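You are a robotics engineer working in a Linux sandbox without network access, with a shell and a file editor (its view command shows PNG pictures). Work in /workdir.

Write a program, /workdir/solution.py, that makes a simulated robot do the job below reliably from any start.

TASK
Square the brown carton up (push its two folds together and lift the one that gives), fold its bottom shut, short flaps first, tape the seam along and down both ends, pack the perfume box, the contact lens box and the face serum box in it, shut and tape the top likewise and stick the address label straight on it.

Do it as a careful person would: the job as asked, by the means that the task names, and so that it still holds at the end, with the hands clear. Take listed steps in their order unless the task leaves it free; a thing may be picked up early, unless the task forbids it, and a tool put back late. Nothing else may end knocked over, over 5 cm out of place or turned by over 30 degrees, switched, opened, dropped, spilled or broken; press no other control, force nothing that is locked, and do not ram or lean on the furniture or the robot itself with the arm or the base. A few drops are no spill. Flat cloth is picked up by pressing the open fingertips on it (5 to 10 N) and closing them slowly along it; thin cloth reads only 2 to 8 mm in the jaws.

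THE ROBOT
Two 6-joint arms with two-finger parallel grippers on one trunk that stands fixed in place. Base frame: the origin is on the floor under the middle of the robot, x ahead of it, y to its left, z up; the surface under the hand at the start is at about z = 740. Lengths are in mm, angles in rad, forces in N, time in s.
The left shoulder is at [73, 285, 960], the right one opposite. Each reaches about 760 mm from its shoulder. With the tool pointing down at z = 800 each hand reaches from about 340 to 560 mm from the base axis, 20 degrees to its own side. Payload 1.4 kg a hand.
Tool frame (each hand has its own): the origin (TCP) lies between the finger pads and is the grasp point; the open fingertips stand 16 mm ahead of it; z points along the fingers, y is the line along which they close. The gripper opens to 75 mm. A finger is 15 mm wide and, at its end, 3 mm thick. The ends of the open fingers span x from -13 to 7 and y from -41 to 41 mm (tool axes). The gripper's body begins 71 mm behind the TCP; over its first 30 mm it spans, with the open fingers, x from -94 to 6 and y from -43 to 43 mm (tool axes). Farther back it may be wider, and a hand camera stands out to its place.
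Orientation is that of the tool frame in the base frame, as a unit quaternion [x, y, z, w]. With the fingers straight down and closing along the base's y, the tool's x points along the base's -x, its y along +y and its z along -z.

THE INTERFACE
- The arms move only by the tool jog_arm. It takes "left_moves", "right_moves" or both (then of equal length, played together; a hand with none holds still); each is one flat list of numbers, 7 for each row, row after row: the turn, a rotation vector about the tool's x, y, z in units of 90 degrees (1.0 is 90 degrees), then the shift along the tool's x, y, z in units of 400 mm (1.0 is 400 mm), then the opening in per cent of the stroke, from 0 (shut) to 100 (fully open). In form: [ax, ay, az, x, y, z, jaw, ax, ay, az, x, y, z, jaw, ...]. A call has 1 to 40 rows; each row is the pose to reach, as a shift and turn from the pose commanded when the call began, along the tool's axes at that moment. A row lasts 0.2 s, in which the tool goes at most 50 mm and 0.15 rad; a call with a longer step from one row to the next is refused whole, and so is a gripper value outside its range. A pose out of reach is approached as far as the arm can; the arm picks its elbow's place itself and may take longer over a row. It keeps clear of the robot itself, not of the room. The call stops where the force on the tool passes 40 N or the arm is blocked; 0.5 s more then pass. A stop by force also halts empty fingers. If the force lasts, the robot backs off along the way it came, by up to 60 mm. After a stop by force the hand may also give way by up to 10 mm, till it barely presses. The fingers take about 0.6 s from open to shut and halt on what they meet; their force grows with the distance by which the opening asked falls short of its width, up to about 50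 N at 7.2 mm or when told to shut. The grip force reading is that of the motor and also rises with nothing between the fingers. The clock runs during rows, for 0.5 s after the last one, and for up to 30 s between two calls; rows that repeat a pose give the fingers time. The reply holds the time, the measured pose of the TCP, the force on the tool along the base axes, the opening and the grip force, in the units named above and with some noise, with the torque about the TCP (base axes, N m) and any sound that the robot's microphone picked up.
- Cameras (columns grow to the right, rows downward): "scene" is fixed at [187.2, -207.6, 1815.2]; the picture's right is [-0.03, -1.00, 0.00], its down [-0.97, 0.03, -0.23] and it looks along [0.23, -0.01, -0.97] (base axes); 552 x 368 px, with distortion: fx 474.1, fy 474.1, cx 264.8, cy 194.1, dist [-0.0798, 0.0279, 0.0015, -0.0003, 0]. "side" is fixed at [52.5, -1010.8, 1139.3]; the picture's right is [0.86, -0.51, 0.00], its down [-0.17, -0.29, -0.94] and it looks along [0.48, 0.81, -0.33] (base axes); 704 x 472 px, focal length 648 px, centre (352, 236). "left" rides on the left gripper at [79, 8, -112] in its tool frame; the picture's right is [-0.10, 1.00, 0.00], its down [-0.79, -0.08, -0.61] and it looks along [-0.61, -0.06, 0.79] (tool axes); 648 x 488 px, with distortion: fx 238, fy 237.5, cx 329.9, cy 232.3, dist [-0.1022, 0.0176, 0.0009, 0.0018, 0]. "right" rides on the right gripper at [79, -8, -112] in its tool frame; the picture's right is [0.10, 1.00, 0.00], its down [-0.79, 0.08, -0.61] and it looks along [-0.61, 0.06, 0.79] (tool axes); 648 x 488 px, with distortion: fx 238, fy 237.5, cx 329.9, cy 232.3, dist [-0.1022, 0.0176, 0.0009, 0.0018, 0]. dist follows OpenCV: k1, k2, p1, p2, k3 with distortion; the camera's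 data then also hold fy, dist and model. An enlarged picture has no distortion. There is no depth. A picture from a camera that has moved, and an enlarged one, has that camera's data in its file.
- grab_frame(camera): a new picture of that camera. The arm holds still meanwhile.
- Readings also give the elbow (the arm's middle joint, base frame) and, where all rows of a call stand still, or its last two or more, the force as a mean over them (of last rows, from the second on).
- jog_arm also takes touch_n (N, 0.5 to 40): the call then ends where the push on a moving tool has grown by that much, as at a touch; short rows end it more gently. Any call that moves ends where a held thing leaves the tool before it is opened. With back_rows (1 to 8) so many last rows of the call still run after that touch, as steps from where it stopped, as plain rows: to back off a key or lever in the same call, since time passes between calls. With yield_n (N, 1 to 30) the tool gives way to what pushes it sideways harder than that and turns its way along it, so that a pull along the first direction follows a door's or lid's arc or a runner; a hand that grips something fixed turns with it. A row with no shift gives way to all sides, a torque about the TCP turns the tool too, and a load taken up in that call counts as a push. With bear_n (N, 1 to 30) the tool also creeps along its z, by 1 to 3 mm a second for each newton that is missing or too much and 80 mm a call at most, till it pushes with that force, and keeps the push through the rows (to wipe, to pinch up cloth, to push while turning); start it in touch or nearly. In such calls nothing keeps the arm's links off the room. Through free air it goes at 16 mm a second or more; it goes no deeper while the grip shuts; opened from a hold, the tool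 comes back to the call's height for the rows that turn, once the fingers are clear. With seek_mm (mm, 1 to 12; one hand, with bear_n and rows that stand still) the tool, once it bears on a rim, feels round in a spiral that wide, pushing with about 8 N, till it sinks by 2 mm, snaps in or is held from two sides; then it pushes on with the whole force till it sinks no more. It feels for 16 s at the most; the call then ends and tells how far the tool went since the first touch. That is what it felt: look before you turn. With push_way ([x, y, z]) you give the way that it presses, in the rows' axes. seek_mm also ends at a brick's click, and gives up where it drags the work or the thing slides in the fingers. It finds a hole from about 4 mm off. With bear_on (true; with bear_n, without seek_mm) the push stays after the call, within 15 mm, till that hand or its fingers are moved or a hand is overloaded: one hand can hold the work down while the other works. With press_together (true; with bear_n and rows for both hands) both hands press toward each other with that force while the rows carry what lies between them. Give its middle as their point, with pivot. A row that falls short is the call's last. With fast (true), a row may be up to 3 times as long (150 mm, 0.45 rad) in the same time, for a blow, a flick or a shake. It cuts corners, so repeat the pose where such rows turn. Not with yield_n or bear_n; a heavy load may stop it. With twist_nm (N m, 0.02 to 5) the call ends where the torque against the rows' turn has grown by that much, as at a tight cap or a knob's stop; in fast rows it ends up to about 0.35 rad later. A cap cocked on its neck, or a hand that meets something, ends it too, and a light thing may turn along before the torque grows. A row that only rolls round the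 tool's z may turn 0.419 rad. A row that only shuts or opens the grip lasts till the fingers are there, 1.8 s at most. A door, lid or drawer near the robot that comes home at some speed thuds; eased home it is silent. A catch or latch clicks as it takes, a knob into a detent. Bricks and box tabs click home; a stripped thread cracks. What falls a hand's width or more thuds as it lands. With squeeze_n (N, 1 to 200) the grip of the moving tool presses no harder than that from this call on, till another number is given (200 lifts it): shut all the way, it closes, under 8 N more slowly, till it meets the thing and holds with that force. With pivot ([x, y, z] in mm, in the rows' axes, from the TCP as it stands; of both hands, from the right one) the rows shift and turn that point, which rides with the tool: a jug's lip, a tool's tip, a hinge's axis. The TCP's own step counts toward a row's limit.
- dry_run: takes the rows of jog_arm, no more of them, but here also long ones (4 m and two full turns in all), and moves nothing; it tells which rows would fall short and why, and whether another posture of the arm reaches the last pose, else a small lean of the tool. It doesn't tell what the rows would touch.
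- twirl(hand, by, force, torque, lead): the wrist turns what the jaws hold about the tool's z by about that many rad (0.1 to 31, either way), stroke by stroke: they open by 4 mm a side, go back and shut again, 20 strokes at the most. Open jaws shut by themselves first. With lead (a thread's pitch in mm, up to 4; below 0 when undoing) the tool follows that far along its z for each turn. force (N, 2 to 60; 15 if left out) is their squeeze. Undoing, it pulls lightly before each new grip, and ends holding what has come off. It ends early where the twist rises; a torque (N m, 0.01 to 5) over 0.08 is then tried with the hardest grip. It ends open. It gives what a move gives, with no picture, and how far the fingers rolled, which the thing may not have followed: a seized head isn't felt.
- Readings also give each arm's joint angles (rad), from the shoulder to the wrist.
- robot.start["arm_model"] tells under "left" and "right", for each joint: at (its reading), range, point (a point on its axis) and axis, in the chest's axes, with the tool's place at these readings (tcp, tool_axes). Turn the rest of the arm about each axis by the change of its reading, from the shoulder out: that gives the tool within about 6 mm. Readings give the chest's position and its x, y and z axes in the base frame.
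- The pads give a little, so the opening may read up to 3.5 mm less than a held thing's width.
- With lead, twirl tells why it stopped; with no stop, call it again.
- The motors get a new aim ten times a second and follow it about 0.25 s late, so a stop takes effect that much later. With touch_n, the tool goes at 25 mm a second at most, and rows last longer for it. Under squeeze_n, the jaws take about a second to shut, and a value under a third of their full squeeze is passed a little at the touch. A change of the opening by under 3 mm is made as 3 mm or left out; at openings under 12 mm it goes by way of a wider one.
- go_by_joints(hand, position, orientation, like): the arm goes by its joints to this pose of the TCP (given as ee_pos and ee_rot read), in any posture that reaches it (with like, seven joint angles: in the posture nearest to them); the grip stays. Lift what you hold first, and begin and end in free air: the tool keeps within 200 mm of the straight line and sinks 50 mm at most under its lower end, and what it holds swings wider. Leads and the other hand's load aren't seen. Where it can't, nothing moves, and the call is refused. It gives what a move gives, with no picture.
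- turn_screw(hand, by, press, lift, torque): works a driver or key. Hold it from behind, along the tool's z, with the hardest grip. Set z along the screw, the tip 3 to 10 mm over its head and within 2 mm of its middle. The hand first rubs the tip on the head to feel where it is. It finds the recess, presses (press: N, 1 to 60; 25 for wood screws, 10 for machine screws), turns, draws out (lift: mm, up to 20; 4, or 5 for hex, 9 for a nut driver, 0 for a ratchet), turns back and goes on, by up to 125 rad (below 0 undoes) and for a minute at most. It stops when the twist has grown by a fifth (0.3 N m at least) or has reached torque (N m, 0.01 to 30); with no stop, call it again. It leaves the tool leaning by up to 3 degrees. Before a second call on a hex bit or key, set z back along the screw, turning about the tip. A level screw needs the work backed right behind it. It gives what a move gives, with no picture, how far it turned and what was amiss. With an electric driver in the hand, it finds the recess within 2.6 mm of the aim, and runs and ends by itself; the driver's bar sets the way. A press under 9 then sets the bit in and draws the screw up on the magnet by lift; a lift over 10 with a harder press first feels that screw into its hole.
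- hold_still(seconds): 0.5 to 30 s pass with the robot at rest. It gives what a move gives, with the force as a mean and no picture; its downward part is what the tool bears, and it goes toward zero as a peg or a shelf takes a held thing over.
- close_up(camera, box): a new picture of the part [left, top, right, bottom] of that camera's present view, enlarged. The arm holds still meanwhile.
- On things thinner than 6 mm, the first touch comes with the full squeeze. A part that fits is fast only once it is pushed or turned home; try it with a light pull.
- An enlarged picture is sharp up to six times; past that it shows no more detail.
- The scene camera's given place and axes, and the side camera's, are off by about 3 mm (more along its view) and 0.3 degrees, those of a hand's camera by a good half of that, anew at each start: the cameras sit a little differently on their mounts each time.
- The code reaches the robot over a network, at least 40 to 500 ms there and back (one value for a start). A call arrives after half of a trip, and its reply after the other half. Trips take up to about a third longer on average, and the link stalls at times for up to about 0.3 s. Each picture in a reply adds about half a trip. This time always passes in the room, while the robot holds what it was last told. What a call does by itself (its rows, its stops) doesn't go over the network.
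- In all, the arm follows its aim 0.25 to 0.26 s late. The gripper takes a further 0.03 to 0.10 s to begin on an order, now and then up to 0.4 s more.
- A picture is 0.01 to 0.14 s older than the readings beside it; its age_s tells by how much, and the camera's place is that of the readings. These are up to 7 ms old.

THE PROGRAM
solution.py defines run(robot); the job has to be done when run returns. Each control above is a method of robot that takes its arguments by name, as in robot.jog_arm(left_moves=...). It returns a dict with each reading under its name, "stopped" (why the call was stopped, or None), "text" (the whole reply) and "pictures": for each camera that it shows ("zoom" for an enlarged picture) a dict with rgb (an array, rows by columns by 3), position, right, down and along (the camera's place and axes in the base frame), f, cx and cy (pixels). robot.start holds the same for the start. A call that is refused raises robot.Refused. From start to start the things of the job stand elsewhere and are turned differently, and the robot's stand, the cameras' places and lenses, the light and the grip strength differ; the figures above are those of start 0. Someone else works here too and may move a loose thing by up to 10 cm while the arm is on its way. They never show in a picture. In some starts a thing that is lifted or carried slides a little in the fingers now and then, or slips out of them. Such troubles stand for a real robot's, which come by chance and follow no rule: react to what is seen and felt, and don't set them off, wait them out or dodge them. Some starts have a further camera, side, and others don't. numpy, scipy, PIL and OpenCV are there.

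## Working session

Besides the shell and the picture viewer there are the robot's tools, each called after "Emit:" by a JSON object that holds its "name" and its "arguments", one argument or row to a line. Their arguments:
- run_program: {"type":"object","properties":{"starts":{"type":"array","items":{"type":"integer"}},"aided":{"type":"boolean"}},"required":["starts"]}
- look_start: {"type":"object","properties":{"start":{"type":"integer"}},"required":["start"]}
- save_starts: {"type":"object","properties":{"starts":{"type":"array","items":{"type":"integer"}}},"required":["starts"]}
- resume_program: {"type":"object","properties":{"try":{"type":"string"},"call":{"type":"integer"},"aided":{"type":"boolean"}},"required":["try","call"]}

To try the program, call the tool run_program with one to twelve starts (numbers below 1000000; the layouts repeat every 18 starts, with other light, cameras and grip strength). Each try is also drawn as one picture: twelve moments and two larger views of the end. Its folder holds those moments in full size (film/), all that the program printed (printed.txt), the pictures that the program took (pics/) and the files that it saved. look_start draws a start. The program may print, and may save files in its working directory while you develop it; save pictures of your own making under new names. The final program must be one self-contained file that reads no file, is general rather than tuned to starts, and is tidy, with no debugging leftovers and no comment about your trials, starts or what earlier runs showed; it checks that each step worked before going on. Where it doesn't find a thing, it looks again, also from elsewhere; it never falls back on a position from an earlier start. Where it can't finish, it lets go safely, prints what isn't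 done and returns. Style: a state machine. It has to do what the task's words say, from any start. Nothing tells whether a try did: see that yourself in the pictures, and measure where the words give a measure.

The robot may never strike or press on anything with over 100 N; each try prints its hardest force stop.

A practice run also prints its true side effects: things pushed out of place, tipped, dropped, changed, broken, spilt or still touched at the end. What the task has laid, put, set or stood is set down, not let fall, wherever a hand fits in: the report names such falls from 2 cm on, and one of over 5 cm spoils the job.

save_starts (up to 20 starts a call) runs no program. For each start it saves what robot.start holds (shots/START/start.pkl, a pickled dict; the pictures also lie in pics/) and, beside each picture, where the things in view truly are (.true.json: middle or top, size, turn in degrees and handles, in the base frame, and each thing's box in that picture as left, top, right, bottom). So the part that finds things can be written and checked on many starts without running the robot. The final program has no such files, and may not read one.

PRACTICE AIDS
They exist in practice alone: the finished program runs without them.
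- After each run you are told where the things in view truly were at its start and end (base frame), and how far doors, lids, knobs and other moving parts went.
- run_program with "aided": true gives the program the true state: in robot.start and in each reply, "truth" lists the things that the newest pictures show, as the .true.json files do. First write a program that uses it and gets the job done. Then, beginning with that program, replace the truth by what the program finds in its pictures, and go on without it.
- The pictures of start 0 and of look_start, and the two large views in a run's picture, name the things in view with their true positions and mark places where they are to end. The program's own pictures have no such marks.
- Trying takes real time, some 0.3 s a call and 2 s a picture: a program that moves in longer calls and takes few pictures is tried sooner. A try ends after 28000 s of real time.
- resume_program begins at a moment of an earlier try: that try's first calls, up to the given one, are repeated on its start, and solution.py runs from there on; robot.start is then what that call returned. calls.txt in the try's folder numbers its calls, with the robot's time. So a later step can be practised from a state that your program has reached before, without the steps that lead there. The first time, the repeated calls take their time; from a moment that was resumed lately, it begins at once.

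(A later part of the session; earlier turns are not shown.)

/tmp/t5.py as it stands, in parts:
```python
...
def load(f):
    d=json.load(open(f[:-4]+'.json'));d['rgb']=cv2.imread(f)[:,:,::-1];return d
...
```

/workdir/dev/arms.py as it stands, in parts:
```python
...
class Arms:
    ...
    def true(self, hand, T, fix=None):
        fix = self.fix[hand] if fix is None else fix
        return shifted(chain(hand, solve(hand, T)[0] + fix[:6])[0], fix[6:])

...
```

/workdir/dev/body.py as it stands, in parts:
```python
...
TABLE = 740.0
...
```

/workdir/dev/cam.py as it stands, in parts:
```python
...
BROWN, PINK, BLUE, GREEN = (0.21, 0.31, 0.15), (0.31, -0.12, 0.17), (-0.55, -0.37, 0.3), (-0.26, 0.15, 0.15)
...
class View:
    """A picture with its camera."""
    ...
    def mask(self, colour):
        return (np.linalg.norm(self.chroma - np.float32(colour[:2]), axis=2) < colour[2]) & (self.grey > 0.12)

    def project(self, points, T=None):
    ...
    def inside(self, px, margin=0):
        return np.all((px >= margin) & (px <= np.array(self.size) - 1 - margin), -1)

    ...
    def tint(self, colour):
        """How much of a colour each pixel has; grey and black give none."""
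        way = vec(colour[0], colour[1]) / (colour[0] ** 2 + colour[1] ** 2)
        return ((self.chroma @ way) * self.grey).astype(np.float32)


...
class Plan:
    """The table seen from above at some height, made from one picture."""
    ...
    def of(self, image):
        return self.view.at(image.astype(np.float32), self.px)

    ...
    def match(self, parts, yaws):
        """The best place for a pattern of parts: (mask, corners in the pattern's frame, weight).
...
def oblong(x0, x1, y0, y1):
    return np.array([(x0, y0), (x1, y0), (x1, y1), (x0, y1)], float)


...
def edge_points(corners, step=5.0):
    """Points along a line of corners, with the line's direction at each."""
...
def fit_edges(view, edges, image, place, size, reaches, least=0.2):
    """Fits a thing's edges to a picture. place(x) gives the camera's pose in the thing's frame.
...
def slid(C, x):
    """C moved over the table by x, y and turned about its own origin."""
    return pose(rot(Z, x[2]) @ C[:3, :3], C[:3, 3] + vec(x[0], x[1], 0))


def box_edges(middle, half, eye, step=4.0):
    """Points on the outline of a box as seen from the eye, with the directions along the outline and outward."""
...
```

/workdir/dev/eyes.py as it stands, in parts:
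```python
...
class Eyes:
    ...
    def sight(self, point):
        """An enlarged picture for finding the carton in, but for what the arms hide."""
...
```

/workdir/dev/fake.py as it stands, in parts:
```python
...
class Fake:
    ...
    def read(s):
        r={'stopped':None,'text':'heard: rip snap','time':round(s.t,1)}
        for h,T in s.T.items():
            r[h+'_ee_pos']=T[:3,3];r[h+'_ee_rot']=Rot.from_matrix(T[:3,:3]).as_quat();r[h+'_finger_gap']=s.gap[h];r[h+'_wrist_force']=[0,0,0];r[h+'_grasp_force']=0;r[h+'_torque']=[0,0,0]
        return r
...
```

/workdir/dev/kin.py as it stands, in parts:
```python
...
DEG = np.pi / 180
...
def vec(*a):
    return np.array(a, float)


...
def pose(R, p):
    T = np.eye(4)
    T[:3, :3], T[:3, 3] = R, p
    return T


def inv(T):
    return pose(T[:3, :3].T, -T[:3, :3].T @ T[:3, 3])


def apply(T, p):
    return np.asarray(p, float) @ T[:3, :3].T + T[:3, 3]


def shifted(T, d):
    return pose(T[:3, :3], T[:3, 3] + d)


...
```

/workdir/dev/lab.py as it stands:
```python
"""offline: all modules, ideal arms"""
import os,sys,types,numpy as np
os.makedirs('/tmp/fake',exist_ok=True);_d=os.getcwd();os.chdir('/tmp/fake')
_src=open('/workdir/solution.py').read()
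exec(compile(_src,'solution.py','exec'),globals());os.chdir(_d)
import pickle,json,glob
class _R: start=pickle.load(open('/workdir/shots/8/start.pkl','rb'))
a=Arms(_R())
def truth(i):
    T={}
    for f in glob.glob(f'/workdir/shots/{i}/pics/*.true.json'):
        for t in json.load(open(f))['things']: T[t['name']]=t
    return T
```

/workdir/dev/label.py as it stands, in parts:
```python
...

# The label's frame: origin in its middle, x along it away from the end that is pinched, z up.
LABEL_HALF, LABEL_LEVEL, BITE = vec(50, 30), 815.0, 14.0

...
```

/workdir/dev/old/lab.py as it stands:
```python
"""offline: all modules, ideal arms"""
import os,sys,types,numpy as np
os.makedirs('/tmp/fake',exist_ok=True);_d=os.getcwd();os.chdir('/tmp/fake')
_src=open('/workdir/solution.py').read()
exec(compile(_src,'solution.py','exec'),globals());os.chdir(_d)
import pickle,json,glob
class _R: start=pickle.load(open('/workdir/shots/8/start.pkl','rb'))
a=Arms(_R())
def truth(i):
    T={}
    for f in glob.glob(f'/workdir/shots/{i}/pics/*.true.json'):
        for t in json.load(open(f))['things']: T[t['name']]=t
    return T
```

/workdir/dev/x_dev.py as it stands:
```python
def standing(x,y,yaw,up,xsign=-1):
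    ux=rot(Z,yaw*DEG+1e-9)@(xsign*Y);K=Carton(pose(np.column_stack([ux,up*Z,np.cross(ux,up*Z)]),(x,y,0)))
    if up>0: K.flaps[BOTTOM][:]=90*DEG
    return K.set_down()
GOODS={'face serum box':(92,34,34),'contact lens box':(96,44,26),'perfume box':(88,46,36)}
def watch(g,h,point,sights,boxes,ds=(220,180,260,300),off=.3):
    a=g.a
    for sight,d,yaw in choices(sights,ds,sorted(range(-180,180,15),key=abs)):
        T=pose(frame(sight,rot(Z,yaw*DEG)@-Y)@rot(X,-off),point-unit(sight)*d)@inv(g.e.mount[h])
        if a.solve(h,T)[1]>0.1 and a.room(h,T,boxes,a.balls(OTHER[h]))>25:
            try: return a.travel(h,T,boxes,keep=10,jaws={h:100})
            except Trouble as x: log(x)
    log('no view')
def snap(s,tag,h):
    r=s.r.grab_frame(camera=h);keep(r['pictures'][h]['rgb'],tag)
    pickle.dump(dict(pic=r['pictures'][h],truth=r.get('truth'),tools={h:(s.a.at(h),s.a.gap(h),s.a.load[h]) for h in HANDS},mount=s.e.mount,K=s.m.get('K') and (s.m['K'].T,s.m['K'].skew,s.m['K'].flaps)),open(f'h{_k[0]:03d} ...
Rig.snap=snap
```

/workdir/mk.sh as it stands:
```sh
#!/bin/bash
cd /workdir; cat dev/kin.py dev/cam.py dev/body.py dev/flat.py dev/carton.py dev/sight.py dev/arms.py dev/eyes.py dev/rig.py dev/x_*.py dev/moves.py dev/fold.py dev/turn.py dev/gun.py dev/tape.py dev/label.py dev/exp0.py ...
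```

```bash
cd /workdir && cat > dev/things.py <<'E'

# ---------------------------------------------------------------- the table, the goods and the label in pictures

GOODS = {"face serum box": (GREEN, vec(92, 34, 34)), "contact lens box": (BLUE, vec(96, 44, 26)),
         "perfume box": (PINK, vec(88, 46, 36))}
# The label's frame: origin in its middle, x along it away from the end that overhangs its feeder, z up.
LABEL_HALF, LABEL_LEVEL, FEEDER = vec(50, 30), 815.0, (vec(33, 0, -37.5), vec(60, 59, 37.5))


def shows(view, mask, points):
    """The share of the points in view that lie in a mask, and the share that are in view."""
    px = view.project(points)
    px = px[view.inside(px, 1)].round().astype(int)
    if view.hidden is not None:
        px = px[~view.hidden[px[:, 1], px[:, 0]]]
    return mask[px[:, 1], px[:, 0]].sum() / max(len(px), 1), len(px) / len(points)


def face(T, x0, x1, y0, y1, z):
    """Points on a rectangle of a thing."""
    return apply(T, [(x, y, z) for x in np.linspace(x0, x1, 12) for y in np.linspace(y0, y1, 7)])


def table_edges(view):
    """The x of the table's front edge and the y of its left one, or of where it goes out of sight."""
    plan = Plan(view, TABLE, 4.0, (120, -700), (700, 560))
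    bare = (plan.of((np.linalg.norm(view.chroma, axis=2) < 0.09) & (view.grey > 0.74)) > 0.5) & plan.seen
    bare = cv2.morphologyEx(bare.astype(np.uint8), cv2.MORPH_OPEN, np.ones((4, 4), np.uint8))
    _, labels, stats, _ = cv2.connectedComponentsWithStats(bare)
    bare = stats[labels, 4] * (labels > 0) > 500
    fronts, lefts = bare.argmax(1)[bare.any(1)], len(bare) - bare[::-1].argmax(0)[bare.any(0)]
    return plan.origin[:2] + plan.step * vec(np.percentile(fronts, 25), np.percentile(lefts, 70))


def guess_good(view, name, floor=TABLE, low=(150, -480), high=(720, 520)):
    """A box's pose and half sizes, roughly."""
    colour, size = GOODS[name]
    mask, (a, b) = view.mask(colour), size[:2] / 2
    parts = [(mask, oblong(-a, a, -b, b), 1.6), (mask, oblong(-a - 20, a + 20, -b - 20, b + 20), -1.2)]
    B, value = Plan(view, floor + size[2] * 0.7, 2.5, low, high).match(parts, np.arange(0, 180, 6) * DEG)
    return (pose(B[:3, :3], (*B[:2, 3], floor + size[2] / 2)), size / 2) if value > 0.3 else None


def fit_good(view, name, box):
    """The box as it lies, on its broad side or on its narrow one, and the share of its outline that was found."""
    colour, size = GOODS[name]
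    floor, fits = box[0][2, 3] - box[1][2], []
    for half, bonus in ((size / 2, 0.1), (size[[0, 2, 1]] / 2, 0)):
        B = pose(box[0][:3, :3], (*box[0][:2, 3], floor + half[2]))
        edges = box_edges(np.zeros(3), half, apply(inv(B), view.T[:3, 3]), 3.0)
        x, share, _ = fit_edges(view, edges, view.tint(colour), lambda x: inv(slid(B, x)) @ view.T, (1, 1, 0.02), (24, 12, 6, 4), 0.08)
        fits.append((share + bonus, (slid(B, x), half), share))
    return max(fits, key=lambda fit: fit[0])[1:]


def guess_label(view):
    """The label on its dark feeder, roughly."""
    dark, white = view.grey < 0.42, (view.grey > 0.6) & (np.linalg.norm(view.chroma, axis=2) < 0.15)
    parts = [(dark, oblong(-22, 88, 36, 54), 0.3), (dark, oblong(-22, 88, -54, -36), 0.3), (dark, oblong(56, 88, -54, 54), 0.3),
             (white, oblong(-46, 46, -26, 26), 0.5)]
    L, value = Plan(view, LABEL_LEVEL, 3.0, (300, -350), (780, 420)).match(parts, np.arange(-72, 73, 4) * DEG)
    return shifted(L, (LABEL_LEVEL - TABLE) * Z) if value > 1.1 else None


def fit_label(view, L, image, outline):
    """The label's pose from some of its outline, and the share of that which was found."""
    points, along = edge_points([(*corner, 0) for corner in outline], 2.5)
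    x, share, _ = fit_edges(view, (points, along, np.cross(along, Z)), image, lambda x: inv(slid(L, x)) @ view.T,
                            (1, 1, 0.02), (16, 8, 4), 0.15)
    return slid(L, x), share


def fit_fed_label(view, L):
    """As fit_label, from the edges that stand out against the feeder."""
    a, b = LABEL_HALF
    solid = cv2.morphologyEx(view.grey, cv2.MORPH_CLOSE, np.ones((7, 7), np.uint8))
    return fit_label(view, L, solid, ((-15, -b), (a, -b), (a, b), (-15, b)))


def feeder_box(L):
    return L @ pose(np.eye(3), FEEDER[0]), FEEDER[1]
E
sed -i '/^GOODS=/d' dev/x_dev.py; python3 - <<'E'
s=open('/workdir/dev/label.py').read()
s=s.replace("# The label's frame: origin in its middle, x along it away from the end that is pinched, z up.\nLABEL_HALF, LABEL_LEVEL, BITE = vec(50, 30), 815.0, 14.0","BITE = 14.0");open('/workdir/dev/label.py','w').write(s)
E
cat mk.sh; sed -i 's#dev/sight.py#dev/sight.py dev/things.py#' mk.sh; ./mk.sh; cat > /tmp/g.py <<'E'
exec(open('dev/lab.py').read())
def err(B,t,dy=0,m=180): return np.round(np.r_[B[:2,3]-t['centre'][:2],(np.arctan2(B[1,0],B[0,0])/DEG-t['yaw']-dy+m/2)%m-m/2]).astype(int)
for i in range(18):
    d=pickle.load(open(f'shots/{i}/start.pkl','rb'));v=View(d['pictures']['scene']);T={t['name']:t for t in json.load(open(glob.glob(f'shots/{i}/pics/*scene.true.json')[0]))['things']}
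    o=[table_edges(v).astype(int)]
    for n in GOODS:
        b=guess_good(v,n);o.append((err(b[0],T[n]) if n in T else 'seen?') if b else ('MISS' if n in T else '-'))
        if n in T: assert list(T[n]['size'])==list(GOODS[n][1]),T[n]
    L=guess_label(v);n='address label';o.append((err(L,T[n],90,360) if n in T else 'seen?') if L is not None else ('MISS' if n in T else '-'))
    print(i,*o,truth(i).get('brown carton left wall',{}).get('now'))
for i in range(19,24):
    D=pickle.load(open(f'runs/055_start{i}/data.pkl','rb'));v=View(D['scene'][0]);T=D['truth'];T=T if isinstance(T,dict) else {t['name']:t for t in T};o=[table_edges(v).astype(int)]
    for n in GOODS:
        b=guess_good(v,n);b,s=fit_good(View(D[n][0],white=v.white),n,b);o+=[err(b[0],T[n]),round(s,2),b[1][2]*2]
    n='address label';L,s=fit_fed_label(View(D[n][0],white=v.white),guess_label(v));o+=[err(L,T[n],90,360),round(s,2)]
    t=T.get('brown carton leaflet');print(i,*o,t and (t['centre'],t['size'],t['yaw'],t.get('tilt')))
E
python3 /tmp/g.py 2>&1 | sed 's/  */ /g'
```

```text
#!/bin/bash
cd /workdir; cat dev/kin.py dev/cam.py dev/body.py dev/flat.py dev/carton.py dev/sight.py dev/arms.py dev/eyes.py dev/rig.py dev/x_*.py dev/moves.py dev/fold.py dev/turn.py dev/gun.py dev/tape.py dev/label.py dev/exp0.py > solution.py; python3 -m py_compile solution.py
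0 [156 334] [-6 -2 2] [-8 -1 1] [-14 -11 5] [-9 -1 -3] 2.0
1 [312 431] [22 32 9] [ 15 -5 -16] MISS [ 0 8 -2] 2.0
2 [140 428] [ 0 7 -6] [-1 8 1] [ 0 6 -4] [4 6 2] 2.0
3 [308 460] [-2 -4 6] [-2 -6 0] [-2 -5 1] [ 1 -6 1] 2.0
4 [160 520] MISS [ 6 2 -2] [ 6 3 -4] [6 1 0] 2.0
5 [196 364] [ 0 -2 -1] [-3 -1 -2] [-2 0 -2] [2 0 0] 2.0
6 [224 460] MISS [-7 -4 5] [-8 -2 2] [-45 58 -53] 2.0
7 [156 551] [ 8 2 -1] [ 4 2 -3] [8 3 1] [12 1 0] 2.0
8 [216 560] [ -6 -34 -68] [ 0 -2 1] [ 0 -2 1] [-1 -1 0] 2.0
9 [216 364] [ 2 -1 -1] [2 0 0] [ 3 -2 -3] [ 2 -2 1] 2.0
10 [228 516] [-3 3 1] [2 4 0] [2 2 0] [1 2 0] 2.0
11 [144 506] [ 6 -10 2] [ 1 -6 1] [ 1 -4 1] [ 3 -3 0] 2.0
12 [292 408] [ 4 -4 -3] [12 23 81] MISS [ 5 -4 0] 2.0
13 [228 504] [ -6 -16 1] [ 0 -8 4] [ 2 -8 -1] [ -5 -346 50] 2.0
14 [213 464] [-2 -2 -1] [-2 -2 -5] [ 1 0 -2] [-2 -6 1] 2.0
15 [144 560] [ 3 -14 -1] [ 2 -12 0] [ 2 -14 -2] [ 6 -11 2] 2.0
16 [148 560] [ 2 -4 -6] [ 7 -2 -8] [ 5 1 -2] [4 2 0] 2.0
17 [220 312] [0 0 7] [ 1 -2 1] [-1 -1 4] [-2 -3 2] 2.0
19 [320 456] [4 1 1] 0.94 34.0 [2 1 1] 0.99 26.0 [4 0 1] 0.99 36.0 [5 2 1] 1.0 None
20 [144 560] [ 0 -3 0] 0.72 34.0 [-1 -2 -1] 0.72 26.0 [ 0 -2 0] 1.0 36.0 [ 0 -2 0] 1.0 None
21 [312 472] [-2 4 1] 0.98 34.0 [-3 4 0] 1.0 26.0 [-3 4 0] 0.96 36.0 [-1 4 0] 1.0 None
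22 [148 516] [-4 -1 0] 0.94 34.0 [-4 -2 0] 0.93 26.0 [-4 -1 0] 1.0 36.0 [-4 -1 0] 1.0 None
23 [264 364] [4 0 0] 1.0 34.0 [ 5 -1 0] 0.95 26.0 [5 0 0] 1.0 36.0 [ 6 -2 0] 1.0 None
```

```bash
cd /workdir; cat mk.sh; wc -l dev/*.py dev/gone/*.py; cat dev/kin.py dev/body.py dev/arms.py
```

```text
#!/bin/bash
cd /workdir; cat dev/kin.py dev/cam.py dev/body.py dev/flat.py dev/carton.py dev/sight.py dev/things.py dev/arms.py dev/eyes.py dev/rig.py dev/x_*.py dev/moves.py dev/fold.py dev/turn.py dev/gun.py dev/tape.py dev/label.py dev/exp0.py > solution.py; python3 -m py_compile solution.py
   234 dev/arms.py
    57 dev/body.py
   231 dev/cam.py
    92 dev/carton.py
    64 dev/exp.py
    39 dev/exp0.py
    96 dev/eyes.py
    40 dev/fake.py
    37 dev/flat.py
   178 dev/fold.py
    89 dev/gun.py
   130 dev/kin.py
    13 dev/lab.py
    34 dev/label.py
    54 dev/moves.py
    23 dev/off.py
   137 dev/rig.py
   106 dev/rig0.py
   111 dev/sight.py
   158 dev/tape.py
    81 dev/things.py
    61 dev/turn.py
    16 dev/x_dev.py
    10 dev/gone/x_best.py
    38 dev/gone/x_flip.py
   123 dev/gone/x_fold.py
    32 dev/gone/x_pack.py
    78 dev/gone/x_tape.py
    60 dev/gone/x_turn.py
  2422 total
from collections import namedtuple
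from functools import partial
from itertools import product

import numpy as np
import cv2
from scipy.optimize import least_squares
from scipy.spatial.transform import Rotation as Rot

# ---------------------------------------------------------------- geometry

X, Y, Z = np.eye(3)
DEG = np.pi / 180
LEFT, RIGHT = "left", "right"


def vec(*a):
    return np.array(a, float)


def unit(v):
    v = np.asarray(v, float)
    return v / np.linalg.norm(v)


def wrap(a):
    return (a + np.pi) % (2 * np.pi) - np.pi


def rot(axis, angle):
    return cv2.Rodrigues(unit(axis) * angle)[0]


def rotvec(R):
    return Rot.from_matrix(R).as_rotvec()


def pose(R, p):
    T = np.eye(4)
    T[:3, :3], T[:3, 3] = R, p
    return T


def inv(T):
    return pose(T[:3, :3].T, -T[:3, :3].T @ T[:3, 3])


def apply(T, p):
    return np.asarray(p, float) @ T[:3, :3].T + T[:3, 3]


def shifted(T, d):
    return pose(T[:3, :3], T[:3, 3] + d)


def turned(T, axis, angle, about):
    R = rot(axis, angle)
    return pose(R @ T[:3, :3], about + R @ (T[:3, 3] - about))


def frame(z, x):
    """Axes with the given z, and x as near to the given one as can be."""
    z = unit(z)
    x = unit(x - z * np.dot(x, z))
    return np.column_stack([x, np.cross(z, x), z])


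def blend(A, B, s):
    R = A[:3, :3] @ cv2.Rodrigues(rotvec(A[:3, :3].T @ B[:3, :3]) * s)[0]
    return pose(R, A[:3, 3] + s * (B[:3, 3] - A[:3, 3]))


def apart(A, B):
    """Distance and angle between two poses."""
    c = (np.trace(A[:3, :3].T @ B[:3, :3]) - 1) / 2
    return np.linalg.norm(A[:3, 3] - B[:3, 3]), np.arccos(np.clip(c, -1, 1))


# ---------------------------------------------------------------- arm model

SIDE = {LEFT: 1.0, RIGHT: -1.0}
MOUNT = {LEFT: vec(60, 300, 960), RIGHT: vec(60, -300, 960)}
SHOULDER, UPPER, FORE, WRIST, HAND, OFFSET, BEND = 20.0, 264.0, 252.2, 74.0, 166.3, 44.0, 0.2402
Q_LOW = vec(-2.583, -1.536, 0.035, -1.536, 0.035, -2.059)
Q_HIGH = vec(3.019, 2.059, 2.96, 1.536, 3.107, 2.059)


def chain(hand, q):
    """Tool pose, joint points and joint axes at the six joint angles q."""
    s = SIDE[hand]
    radial = vec(np.cos(q[0]), -s * np.sin(q[0]), 0)
    normal = vec(-radial[1], radial[0], 0)

    def way(a):
        return radial * np.sin(a) + Z * np.cos(a)

    p1 = MOUNT[hand] + SHOULDER * radial
    p2 = p1 + UPPER * way(q[1])
    p3 = p2 + FORE * way(q[1] + q[2] - BEND)
    pitch = q[1] + q[2] + q[3]
    p4 = p3 + WRIST * way(pitch)
    back = way(pitch + np.pi / 2)
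    z = way(pitch) * np.sin(q[4]) - s * normal * np.cos(q[4])
    side = vec(z[1] * back[2] - z[2] * back[1], z[2] * back[0] - z[0] * back[2], z[0] * back[1] - z[1] * back[0])
    x = back * np.cos(q[5]) - s * side * np.sin(q[5])
    y = side * np.cos(q[5]) + s * back * np.sin(q[5])
    T = pose(np.column_stack([x, y, z]), p4 + HAND * z + OFFSET * x)
    return T, np.array([MOUNT[hand], p1, p2, p3, p4, p4]), np.array([-s * Z, normal, normal, normal, -s * back, -s * z])


def solve(hand, T):
    """Joint angles for a tool pose (elbow up), and how far they are from their ends (rad; below 0: out of reach)."""
    s = SIDE[hand]
    x, z = T[:3, 0], T[:3, 2]
    w = T[:3, 3] - HAND * z - OFFSET * x - MOUNT[hand]
    yaw = np.arctan2(w[1], w[0])
    radial = vec(np.cos(yaw), np.sin(yaw), 0)
    normal = vec(-radial[1], radial[0], 0)
    pitch = np.arctan2(z @ radial, z[2]) % (2 * np.pi)
    r = w @ radial - SHOULDER - WRIST * np.sin(pitch)
    h = w[2] - WRIST * np.cos(pitch)
    c = (r * r + h * h - UPPER ** 2 - FORE ** 2) / (2 * UPPER * FORE)
    elbow = np.arccos(np.clip(c, -1, 1))
    q1 = np.arctan2(r, h) - np.arctan2(FORE * np.sin(elbow), UPPER + FORE * np.cos(elbow))
    q2 = elbow + BEND
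    back = radial * np.cos(pitch) - Z * np.sin(pitch)
    q5 = np.arctan2(s * (T[:3, 1] @ back), x @ back)
    q = vec(-s * yaw, q1, q2, wrap(pitch - q1 - q2), np.arccos(np.clip(-s * (z @ normal), -1, 1)), q5)
    stretch = elbow - 0.3 if c < 1 else -0.3 - (c - 1)
    return q, min(np.min(q - Q_LOW), np.min(Q_HIGH - q), stretch)

# ---------------------------------------------------------------- shapes and clearance

TABLE = 740.0
TIP = vec(0, 0, 16)
# Balls (x, y, z, radius) in the tool frame; a finger's y counts from its inner face.
FINGER = np.array([
    (3, 1.5, 14, 2), (-6, 1.5, 14, 2), (2, 3, 0, 4), (-10, 3, 4, 3), (-21, 3, -2, 3), (0, 6, -15, 6), (-17, 5, -16, 6),
    (-34, 4, -16, 4), (-2, 9, -32, 8), (-22, 8, -33, 9), (-48, 5, -31, 5), (-3, 17, -50, 9), (-25, 12, -50, 11),
    (-48, 8, -49, 9), (-66, 5, -43, 6), (-82, 4, -50, 6), (-98, 3, -53, 6)], float)
PALM = np.array(
    [(x, y, -74, 13) for x in (-6, -31, -57, -83) for y in (-31, 0, 31)]
    + [(-44, 0, z, 31) for z in (-95, -118, -142, -166)] + [(-84, 0, -96, 16)]
    + [(x, 0, -122, 8) for x in (-5, 15, 35, 55)] + [(85, 0, -120, 23)], float)


def hand_balls(gap):
    one = FINGER + vec(0, gap / 2, 0, 0)
    return np.vstack([one, one * vec(1, -1, 1, 1), PALM])


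def arm_balls(hand, q):
    _, p, axes = chain(hand, q)
    away = SIDE[hand] * axes[4]
    balls = [np.r_[p[4] + 46 * away, 34], np.r_[(p[3] + p[4]) / 2 + 30 * away, 32], np.r_[p[3], 42]]
    balls += [np.r_[p[2] + s * (p[3] - p[2]), 42] for s in (0, 0.2, 0.4, 0.6, 0.8)]
    return np.array(balls)


def balls_at(hand, T, gap, load=None):
    """The balls of hand, load and arm with the tool at T, in the base frame."""
    b = hand_balls(gap) if load is None else np.vstack([hand_balls(gap), load])
    return np.vstack([np.column_stack([apply(T, b[:, :3]), b[:, 3]]), arm_balls(hand, solve(hand, T)[0])])


def box_distance(T, half, balls):
    d = np.abs((balls[:, :3] - T[:3, 3]) @ T[:3, :3]) - half
    return np.linalg.norm(np.maximum(d, 0), axis=1) + np.minimum(d.max(1), 0) - balls[:, 3]


def clearance(balls, boxes):
    return min([box_distance(T, half, balls).min() for T, half in boxes], default=999.0)


def ball_clearance(a, b):
    return (np.linalg.norm(a[:, None, :3] - b[None, :, :3], axis=2) - a[:, None, 3] - b[None, :, 3]).min()


def own_clearance(hand, T, balls):
    """How far the hand and wrist stay from their own upper arm."""
    _, p, _ = chain(hand, solve(hand, T)[0])
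    return ball_clearance(balls[:-5], np.array([np.r_[p[1] + s * (p[2] - p[1]), 36] for s in (0, 0.2, 0.4, 0.6)]))


def block(x, y, yaw, size, foot=TABLE):
    """An upright box as (pose of its middle, half sizes)."""
    return pose(rot(Z, yaw), (x, y, foot + size[2] / 2)), np.array(size, float) / 2

# ---------------------------------------------------------------- moving the arms

HANDS = (LEFT, RIGHT)
OTHER = {LEFT: RIGHT, RIGHT: LEFT}
STROKE = 75.0
STIFFNESS = vec(370, 370, 280, 20, 16, 15) * 1000
BODY = [block(30, 0, 0, (260, 850, 125))] + [block(*MOUNT[h][:2], 0, (104, 92, 250)) for h in HANDS]
TOP = pose(np.eye(3), (900, 0, TABLE - 50)), vec(780, 1500, 50)


class Trouble(Exception):
    """A step can't go on as planned."""


def down(yaw=0.0, pitch=0.0, roll=0.0):
    """Tool axes pointing down, turned by yaw; the fingers lean outward by pitch and to the left by roll (degrees)."""
    return rot(Z, yaw * DEG) @ rot(Y, -pitch * DEG) @ rot(X, roll * DEG) @ np.diag([-1.0, 1, -1])


def placed(R, point, on_tool=TIP):
    """The tool pose with axes R that puts a point of the tool at a given place."""
    return pose(R, np.asarray(point, float) - R @ np.asarray(on_tool, float))


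class Arms:
    """Both arms, in true poses: what the motors read is corrected by each arm's joint offsets and shift."""

    def __init__(self, robot):
        self.robot, self.reading = robot, robot.start
        self.fix = {h: np.zeros(9) for h in HANDS}
        self.sent = {h: self.raw(h) for h in HANDS}
        self.jaw = {h: 100.0 for h in HANDS}
        self.load = {h: None for h in HANDS}
        self.random = np.random.default_rng(0)
        self.heard = ""

    def raw(self, hand):
        return pose(Rot.from_quat(self.reading[hand + "_ee_rot"]).as_matrix(), self.reading[hand + "_ee_pos"])

    def joints(self, hand):
        return np.delete(np.array(self.reading[hand + "_joint angles"], float), 2)

    def true(self, hand, T, fix=None):
        fix = self.fix[hand] if fix is None else fix
        return shifted(chain(hand, solve(hand, T)[0] + fix[:6])[0], fix[6:])

    def solve(self, hand, T):
        """The motors' angles for a true pose, and their distance from the joints' ends."""
        q, margin = solve(hand, shifted(T, -self.fix[hand][6:]))
        own = q - self.fix[hand][:6]
        return own, min(margin, np.min(own - Q_LOW), np.min(Q_HIGH - own))

    def forward(self, hand, q):
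        return shifted(chain(hand, q + self.fix[hand][:6])[0], self.fix[hand][6:])

    def at(self, hand):
        return self.true(hand, self.raw(hand))

    def aim(self, hand):
        return self.true(hand, self.sent[hand])

    def miss(self, hand, T=None):
        """How far the fingertips are from where they are aimed, or from where they would be with the tool at T."""
        return apply(self.at(hand), TIP) - apply(self.aim(hand) if T is None else T, TIP)

    def gap(self, hand):
        return float(self.reading[hand + "_finger_gap"])

    def force(self, hand):
        return np.array(self.reading.get(hand + "_mean force", self.reading[hand + "_wrist_force"]), float)

    def balls(self, hand, T=None, gap=None):
        T = self.at(hand) if T is None else T
        return balls_at(hand, T, self.gap(hand) if gap is None else gap, self.load[hand])

    def rest(self, seconds=0.5):
        self.reading = self.robot.hold_still(seconds=seconds)

    def play(self, paths, jaws=None, **options):
        """Plays true poses as rows. Returns why it was stopped, or None."""
        self.jaw.update(jaws or {})
        count = max(map(len, paths.values()))
        raws = {}
        for hand, path in paths.items():
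            solved = [self.solve(hand, T) for T in path]
            if min(margin for _, margin in solved) < 0:
                raise Trouble(f"the {hand} hand can't reach that far")
            raws[hand] = [chain(hand, q)[0] for q, _ in solved]
            raws[hand] += raws[hand][-1:] * (count - len(path))
        for first in range(0, count, 40):
            rows = {}
            for hand, path in raws.items():
                steps = [inv(self.sent[hand]) @ T for T in path[first:first + 40]]
                rows[hand + "_moves"] = [float(v) for D in steps
                                         for v in (*rotvec(D[:3, :3]) / (np.pi / 2), *D[:3, 3] / 400, self.jaw[hand])]
            self.reading = self.robot.jog_arm(**rows, **options)
            self.heard += "".join(line for line in self.reading["text"].split("\n") if "heard" in line)
            stopped, short = self.reading["stopped"], "out of reach" in self.reading["text"]
            for hand, path in raws.items():
                self.sent[hand] = self.raw(hand) if short else path[:first + 40][-1]
            if stopped:
                self.sent = {h: self.raw(h) for h in HANDS}
            if short:
                raise Trouble("an arm fell short of its way")
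            if stopped:
                return stopped
        return None

    def follow(self, ways, speed=150.0, spin=0.5, jaws=None, **options):
        """Takes each hand from its aim through its poses, all in step, setting off and arriving gently."""
        count = max(map(len, ways.values()))
        ways = {h: [self.aim(h)] + list(w) + list(w[-1:]) * (count - len(w)) for h, w in ways.items()}
        times = [0.0]
        for i in range(count):
            need = 1e-4
            for hand, way in ways.items():
                far, turn = apart(way[i], way[i + 1])
                swing = np.abs(self.solve(hand, way[i])[0] - self.solve(hand, way[i + 1])[0]).max()
                need = max(need, far / min(speed, 220), turn / min(spin, 0.65), swing / 0.8)
            times.append(times[-1] + need)
        rows = int(np.ceil(times[-1] / 0.2)) + (1 if times[-1] > 0.4 else 0)
        pace = np.ones(rows)
        pace[[0, -1]] = 0.5
        moments = np.interp(np.cumsum(pace) / pace.sum() * times[-1], times, np.arange(count + 1))
        legs = np.minimum(moments.astype(int), count - 1)
        paths = {h: [blend(w[i], w[i + 1], m - i) for i, m in zip(legs, moments)] for h, w in ways.items()}
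        return self.play(paths, jaws, **options)

    def move(self, hand, *way, **options):
        return self.follow({hand: way}, **options)

    def shift(self, hand, by, **options):
        return self.move(hand, shifted(self.aim(hand), np.asarray(by, float)), **options)

    def grip(self, hand, opening, **options):
        """Opens or shuts the fingers to so many mm."""
        return self.play({hand: [self.aim(hand)]}, {hand: float(np.clip(opening / STROKE * 100, 0, 100))}, **options)

    def settle(self, goals, within=0.6, tries=3):
        """Trims the aims till the hands are read at their goals."""
        for _ in range(tries):
            off = {h: T for h, T in goals.items()
                   if apart(T, self.at(h))[0] > within or apart(T, self.at(h))[1] > within / 100}
            if not off:
                return
            self.follow({h: [T @ inv(self.at(h)) @ self.aim(h)] for h, T in off.items()})

    def levers(self, hand, T, on_tool):
        """Joint torques (N mm) for each newton along the base axes at a point of the tool."""
        _, points, axes = chain(hand, self.solve(hand, T)[0] + self.fix[hand][:6])
        return np.cross(axes, apply(T, on_tool) - self.fix[hand][6:] - points)

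    def exerting(self, hand, T, *pushes):
        """The aim at which the soft arm stands at T while it exerts these (point of the tool, force)."""
        torque = sum(self.levers(hand, T, point) @ force for point, force in pushes)
        return self.forward(hand, self.solve(hand, T)[0] + torque / STIFFNESS)

    def felt(self, hand, on_tool, *known):
        """The force that the tool exerts at a point, besides the known ones, judged by how the joints give way."""
        T = self.at(hand)
        give = self.solve(hand, self.aim(hand))[0] - self.solve(hand, T)[0]
        give -= sum(self.levers(hand, T, point) @ force for point, force in known) / STIFFNESS
        return np.linalg.lstsq(self.levers(hand, T, on_tool) / STIFFNESS[:, None], give, rcond=None)[0]

    def press_through(self, ways, speed=50.0):
        """Leads loaded hands through poses, adding to each pose what the arm has given way so far."""
        for goals in zip(*ways.values()):
            aims = {}
            for hand, T in zip(ways, goals):
                give = self.solve(hand, self.aim(hand))[0] - self.solve(hand, self.at(hand))[0]
                aims[hand] = [self.forward(hand, self.solve(hand, T)[0] + give)]
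            stopped = self.follow(aims, speed)
            if stopped:
                return stopped
        return None

    def room(self, hand, T, boxes, others, gap=None):
        """How far hand, load and arm stay from the boxes, the table, the trunk and the other arm's balls."""
        balls = self.balls(hand, T, gap)
        return min(clearance(balls, boxes + [TOP] + BODY), ball_clearance(balls, others) - 10, own_clearance(hand, T, balls))

    def route(self, hand, goal, boxes, keep=20.0):
        """Poses that lead the hand by its joints to the goal, clear of everything."""
        others = self.balls(OTHER[hand])
        start = self.aim(hand)
        (first, _), (last, margin) = self.solve(hand, start), self.solve(hand, goal)
        if margin < 0:
            raise Trouble(f"the {hand} hand can't reach that far")
        ends = [(T, self.room(hand, T, boxes, others)) for T in (start, goal)]
        if ends[1][1] < 0:
            raise Trouble(f"no room for the {hand} hand there")

        def poses(a, b):
            n = int(np.abs(b - a).max() / 0.05) + 1
            return [self.forward(hand, a + (b - a) * (i + 1) / n) for i in range(n)]

        def clear(a, b):
            way = poses(a, b)
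            for T in way[len(way) // 2::2] + way[::2]:
                need = min([keep] + [room - 2 + 0.15 * apart(T, end)[0] for end, room in ends])
                if self.room(hand, T, boxes, others) < need:
                    return False
            return True

        def lifted(T, q):
            ups = [self.solve(hand, shifted(T, dz * Z + dx * X)) for dz in (60, 130, 210, 300) for dx in (0, -60)]
            return [q] + [up for up, margin in ups if margin > 0.02 and clear(q, up)]

        def length(stops):
            return sum(np.abs(b - a).max() for a, b in zip(stops[:-1], stops[1:]))

        def joined(stops):
            return [T for a, b in zip(stops[:-1], stops[1:]) for T in poses(a, b)]

        if clear(first, last):
            return poses(first, last)
        outs, ins = lifted(start, first), lifted(goal, last)
        for stops in sorted(([first, a, b, last] for a in outs for b in ins), key=length):
            if clear(stops[1], stops[2]):
                return joined(stops)
        for attempt in range(150):
            a, b = outs[self.random.integers(len(outs))], ins[self.random.integers(len(ins))]
            via = np.clip((a + b) / 2 + self.random.normal(0, 0.25 + attempt / 200, 6), Q_LOW + 0.15, Q_HIGH - 0.15)
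            same = np.abs(self.solve(hand, self.forward(hand, via))[0] - via).max() < 1e-3
            way = joined([first, a, via, b, last]) if same and clear(a, via) and clear(via, b) else None
            if way and min(self.solve(hand, T)[1] for T in way) > 0:
                return way
        raise Trouble(f"no clear way for the {hand} hand")

    def travel(self, hand, goal, boxes, keep=20.0, speed=220.0, spin=0.65, jaws=None):
        stopped = self.follow({hand: self.route(hand, goal, boxes, keep)}, speed, spin, jaws)
        if stopped:
            raise Trouble(f"the {hand} hand was stopped on its way: {stopped}")
```

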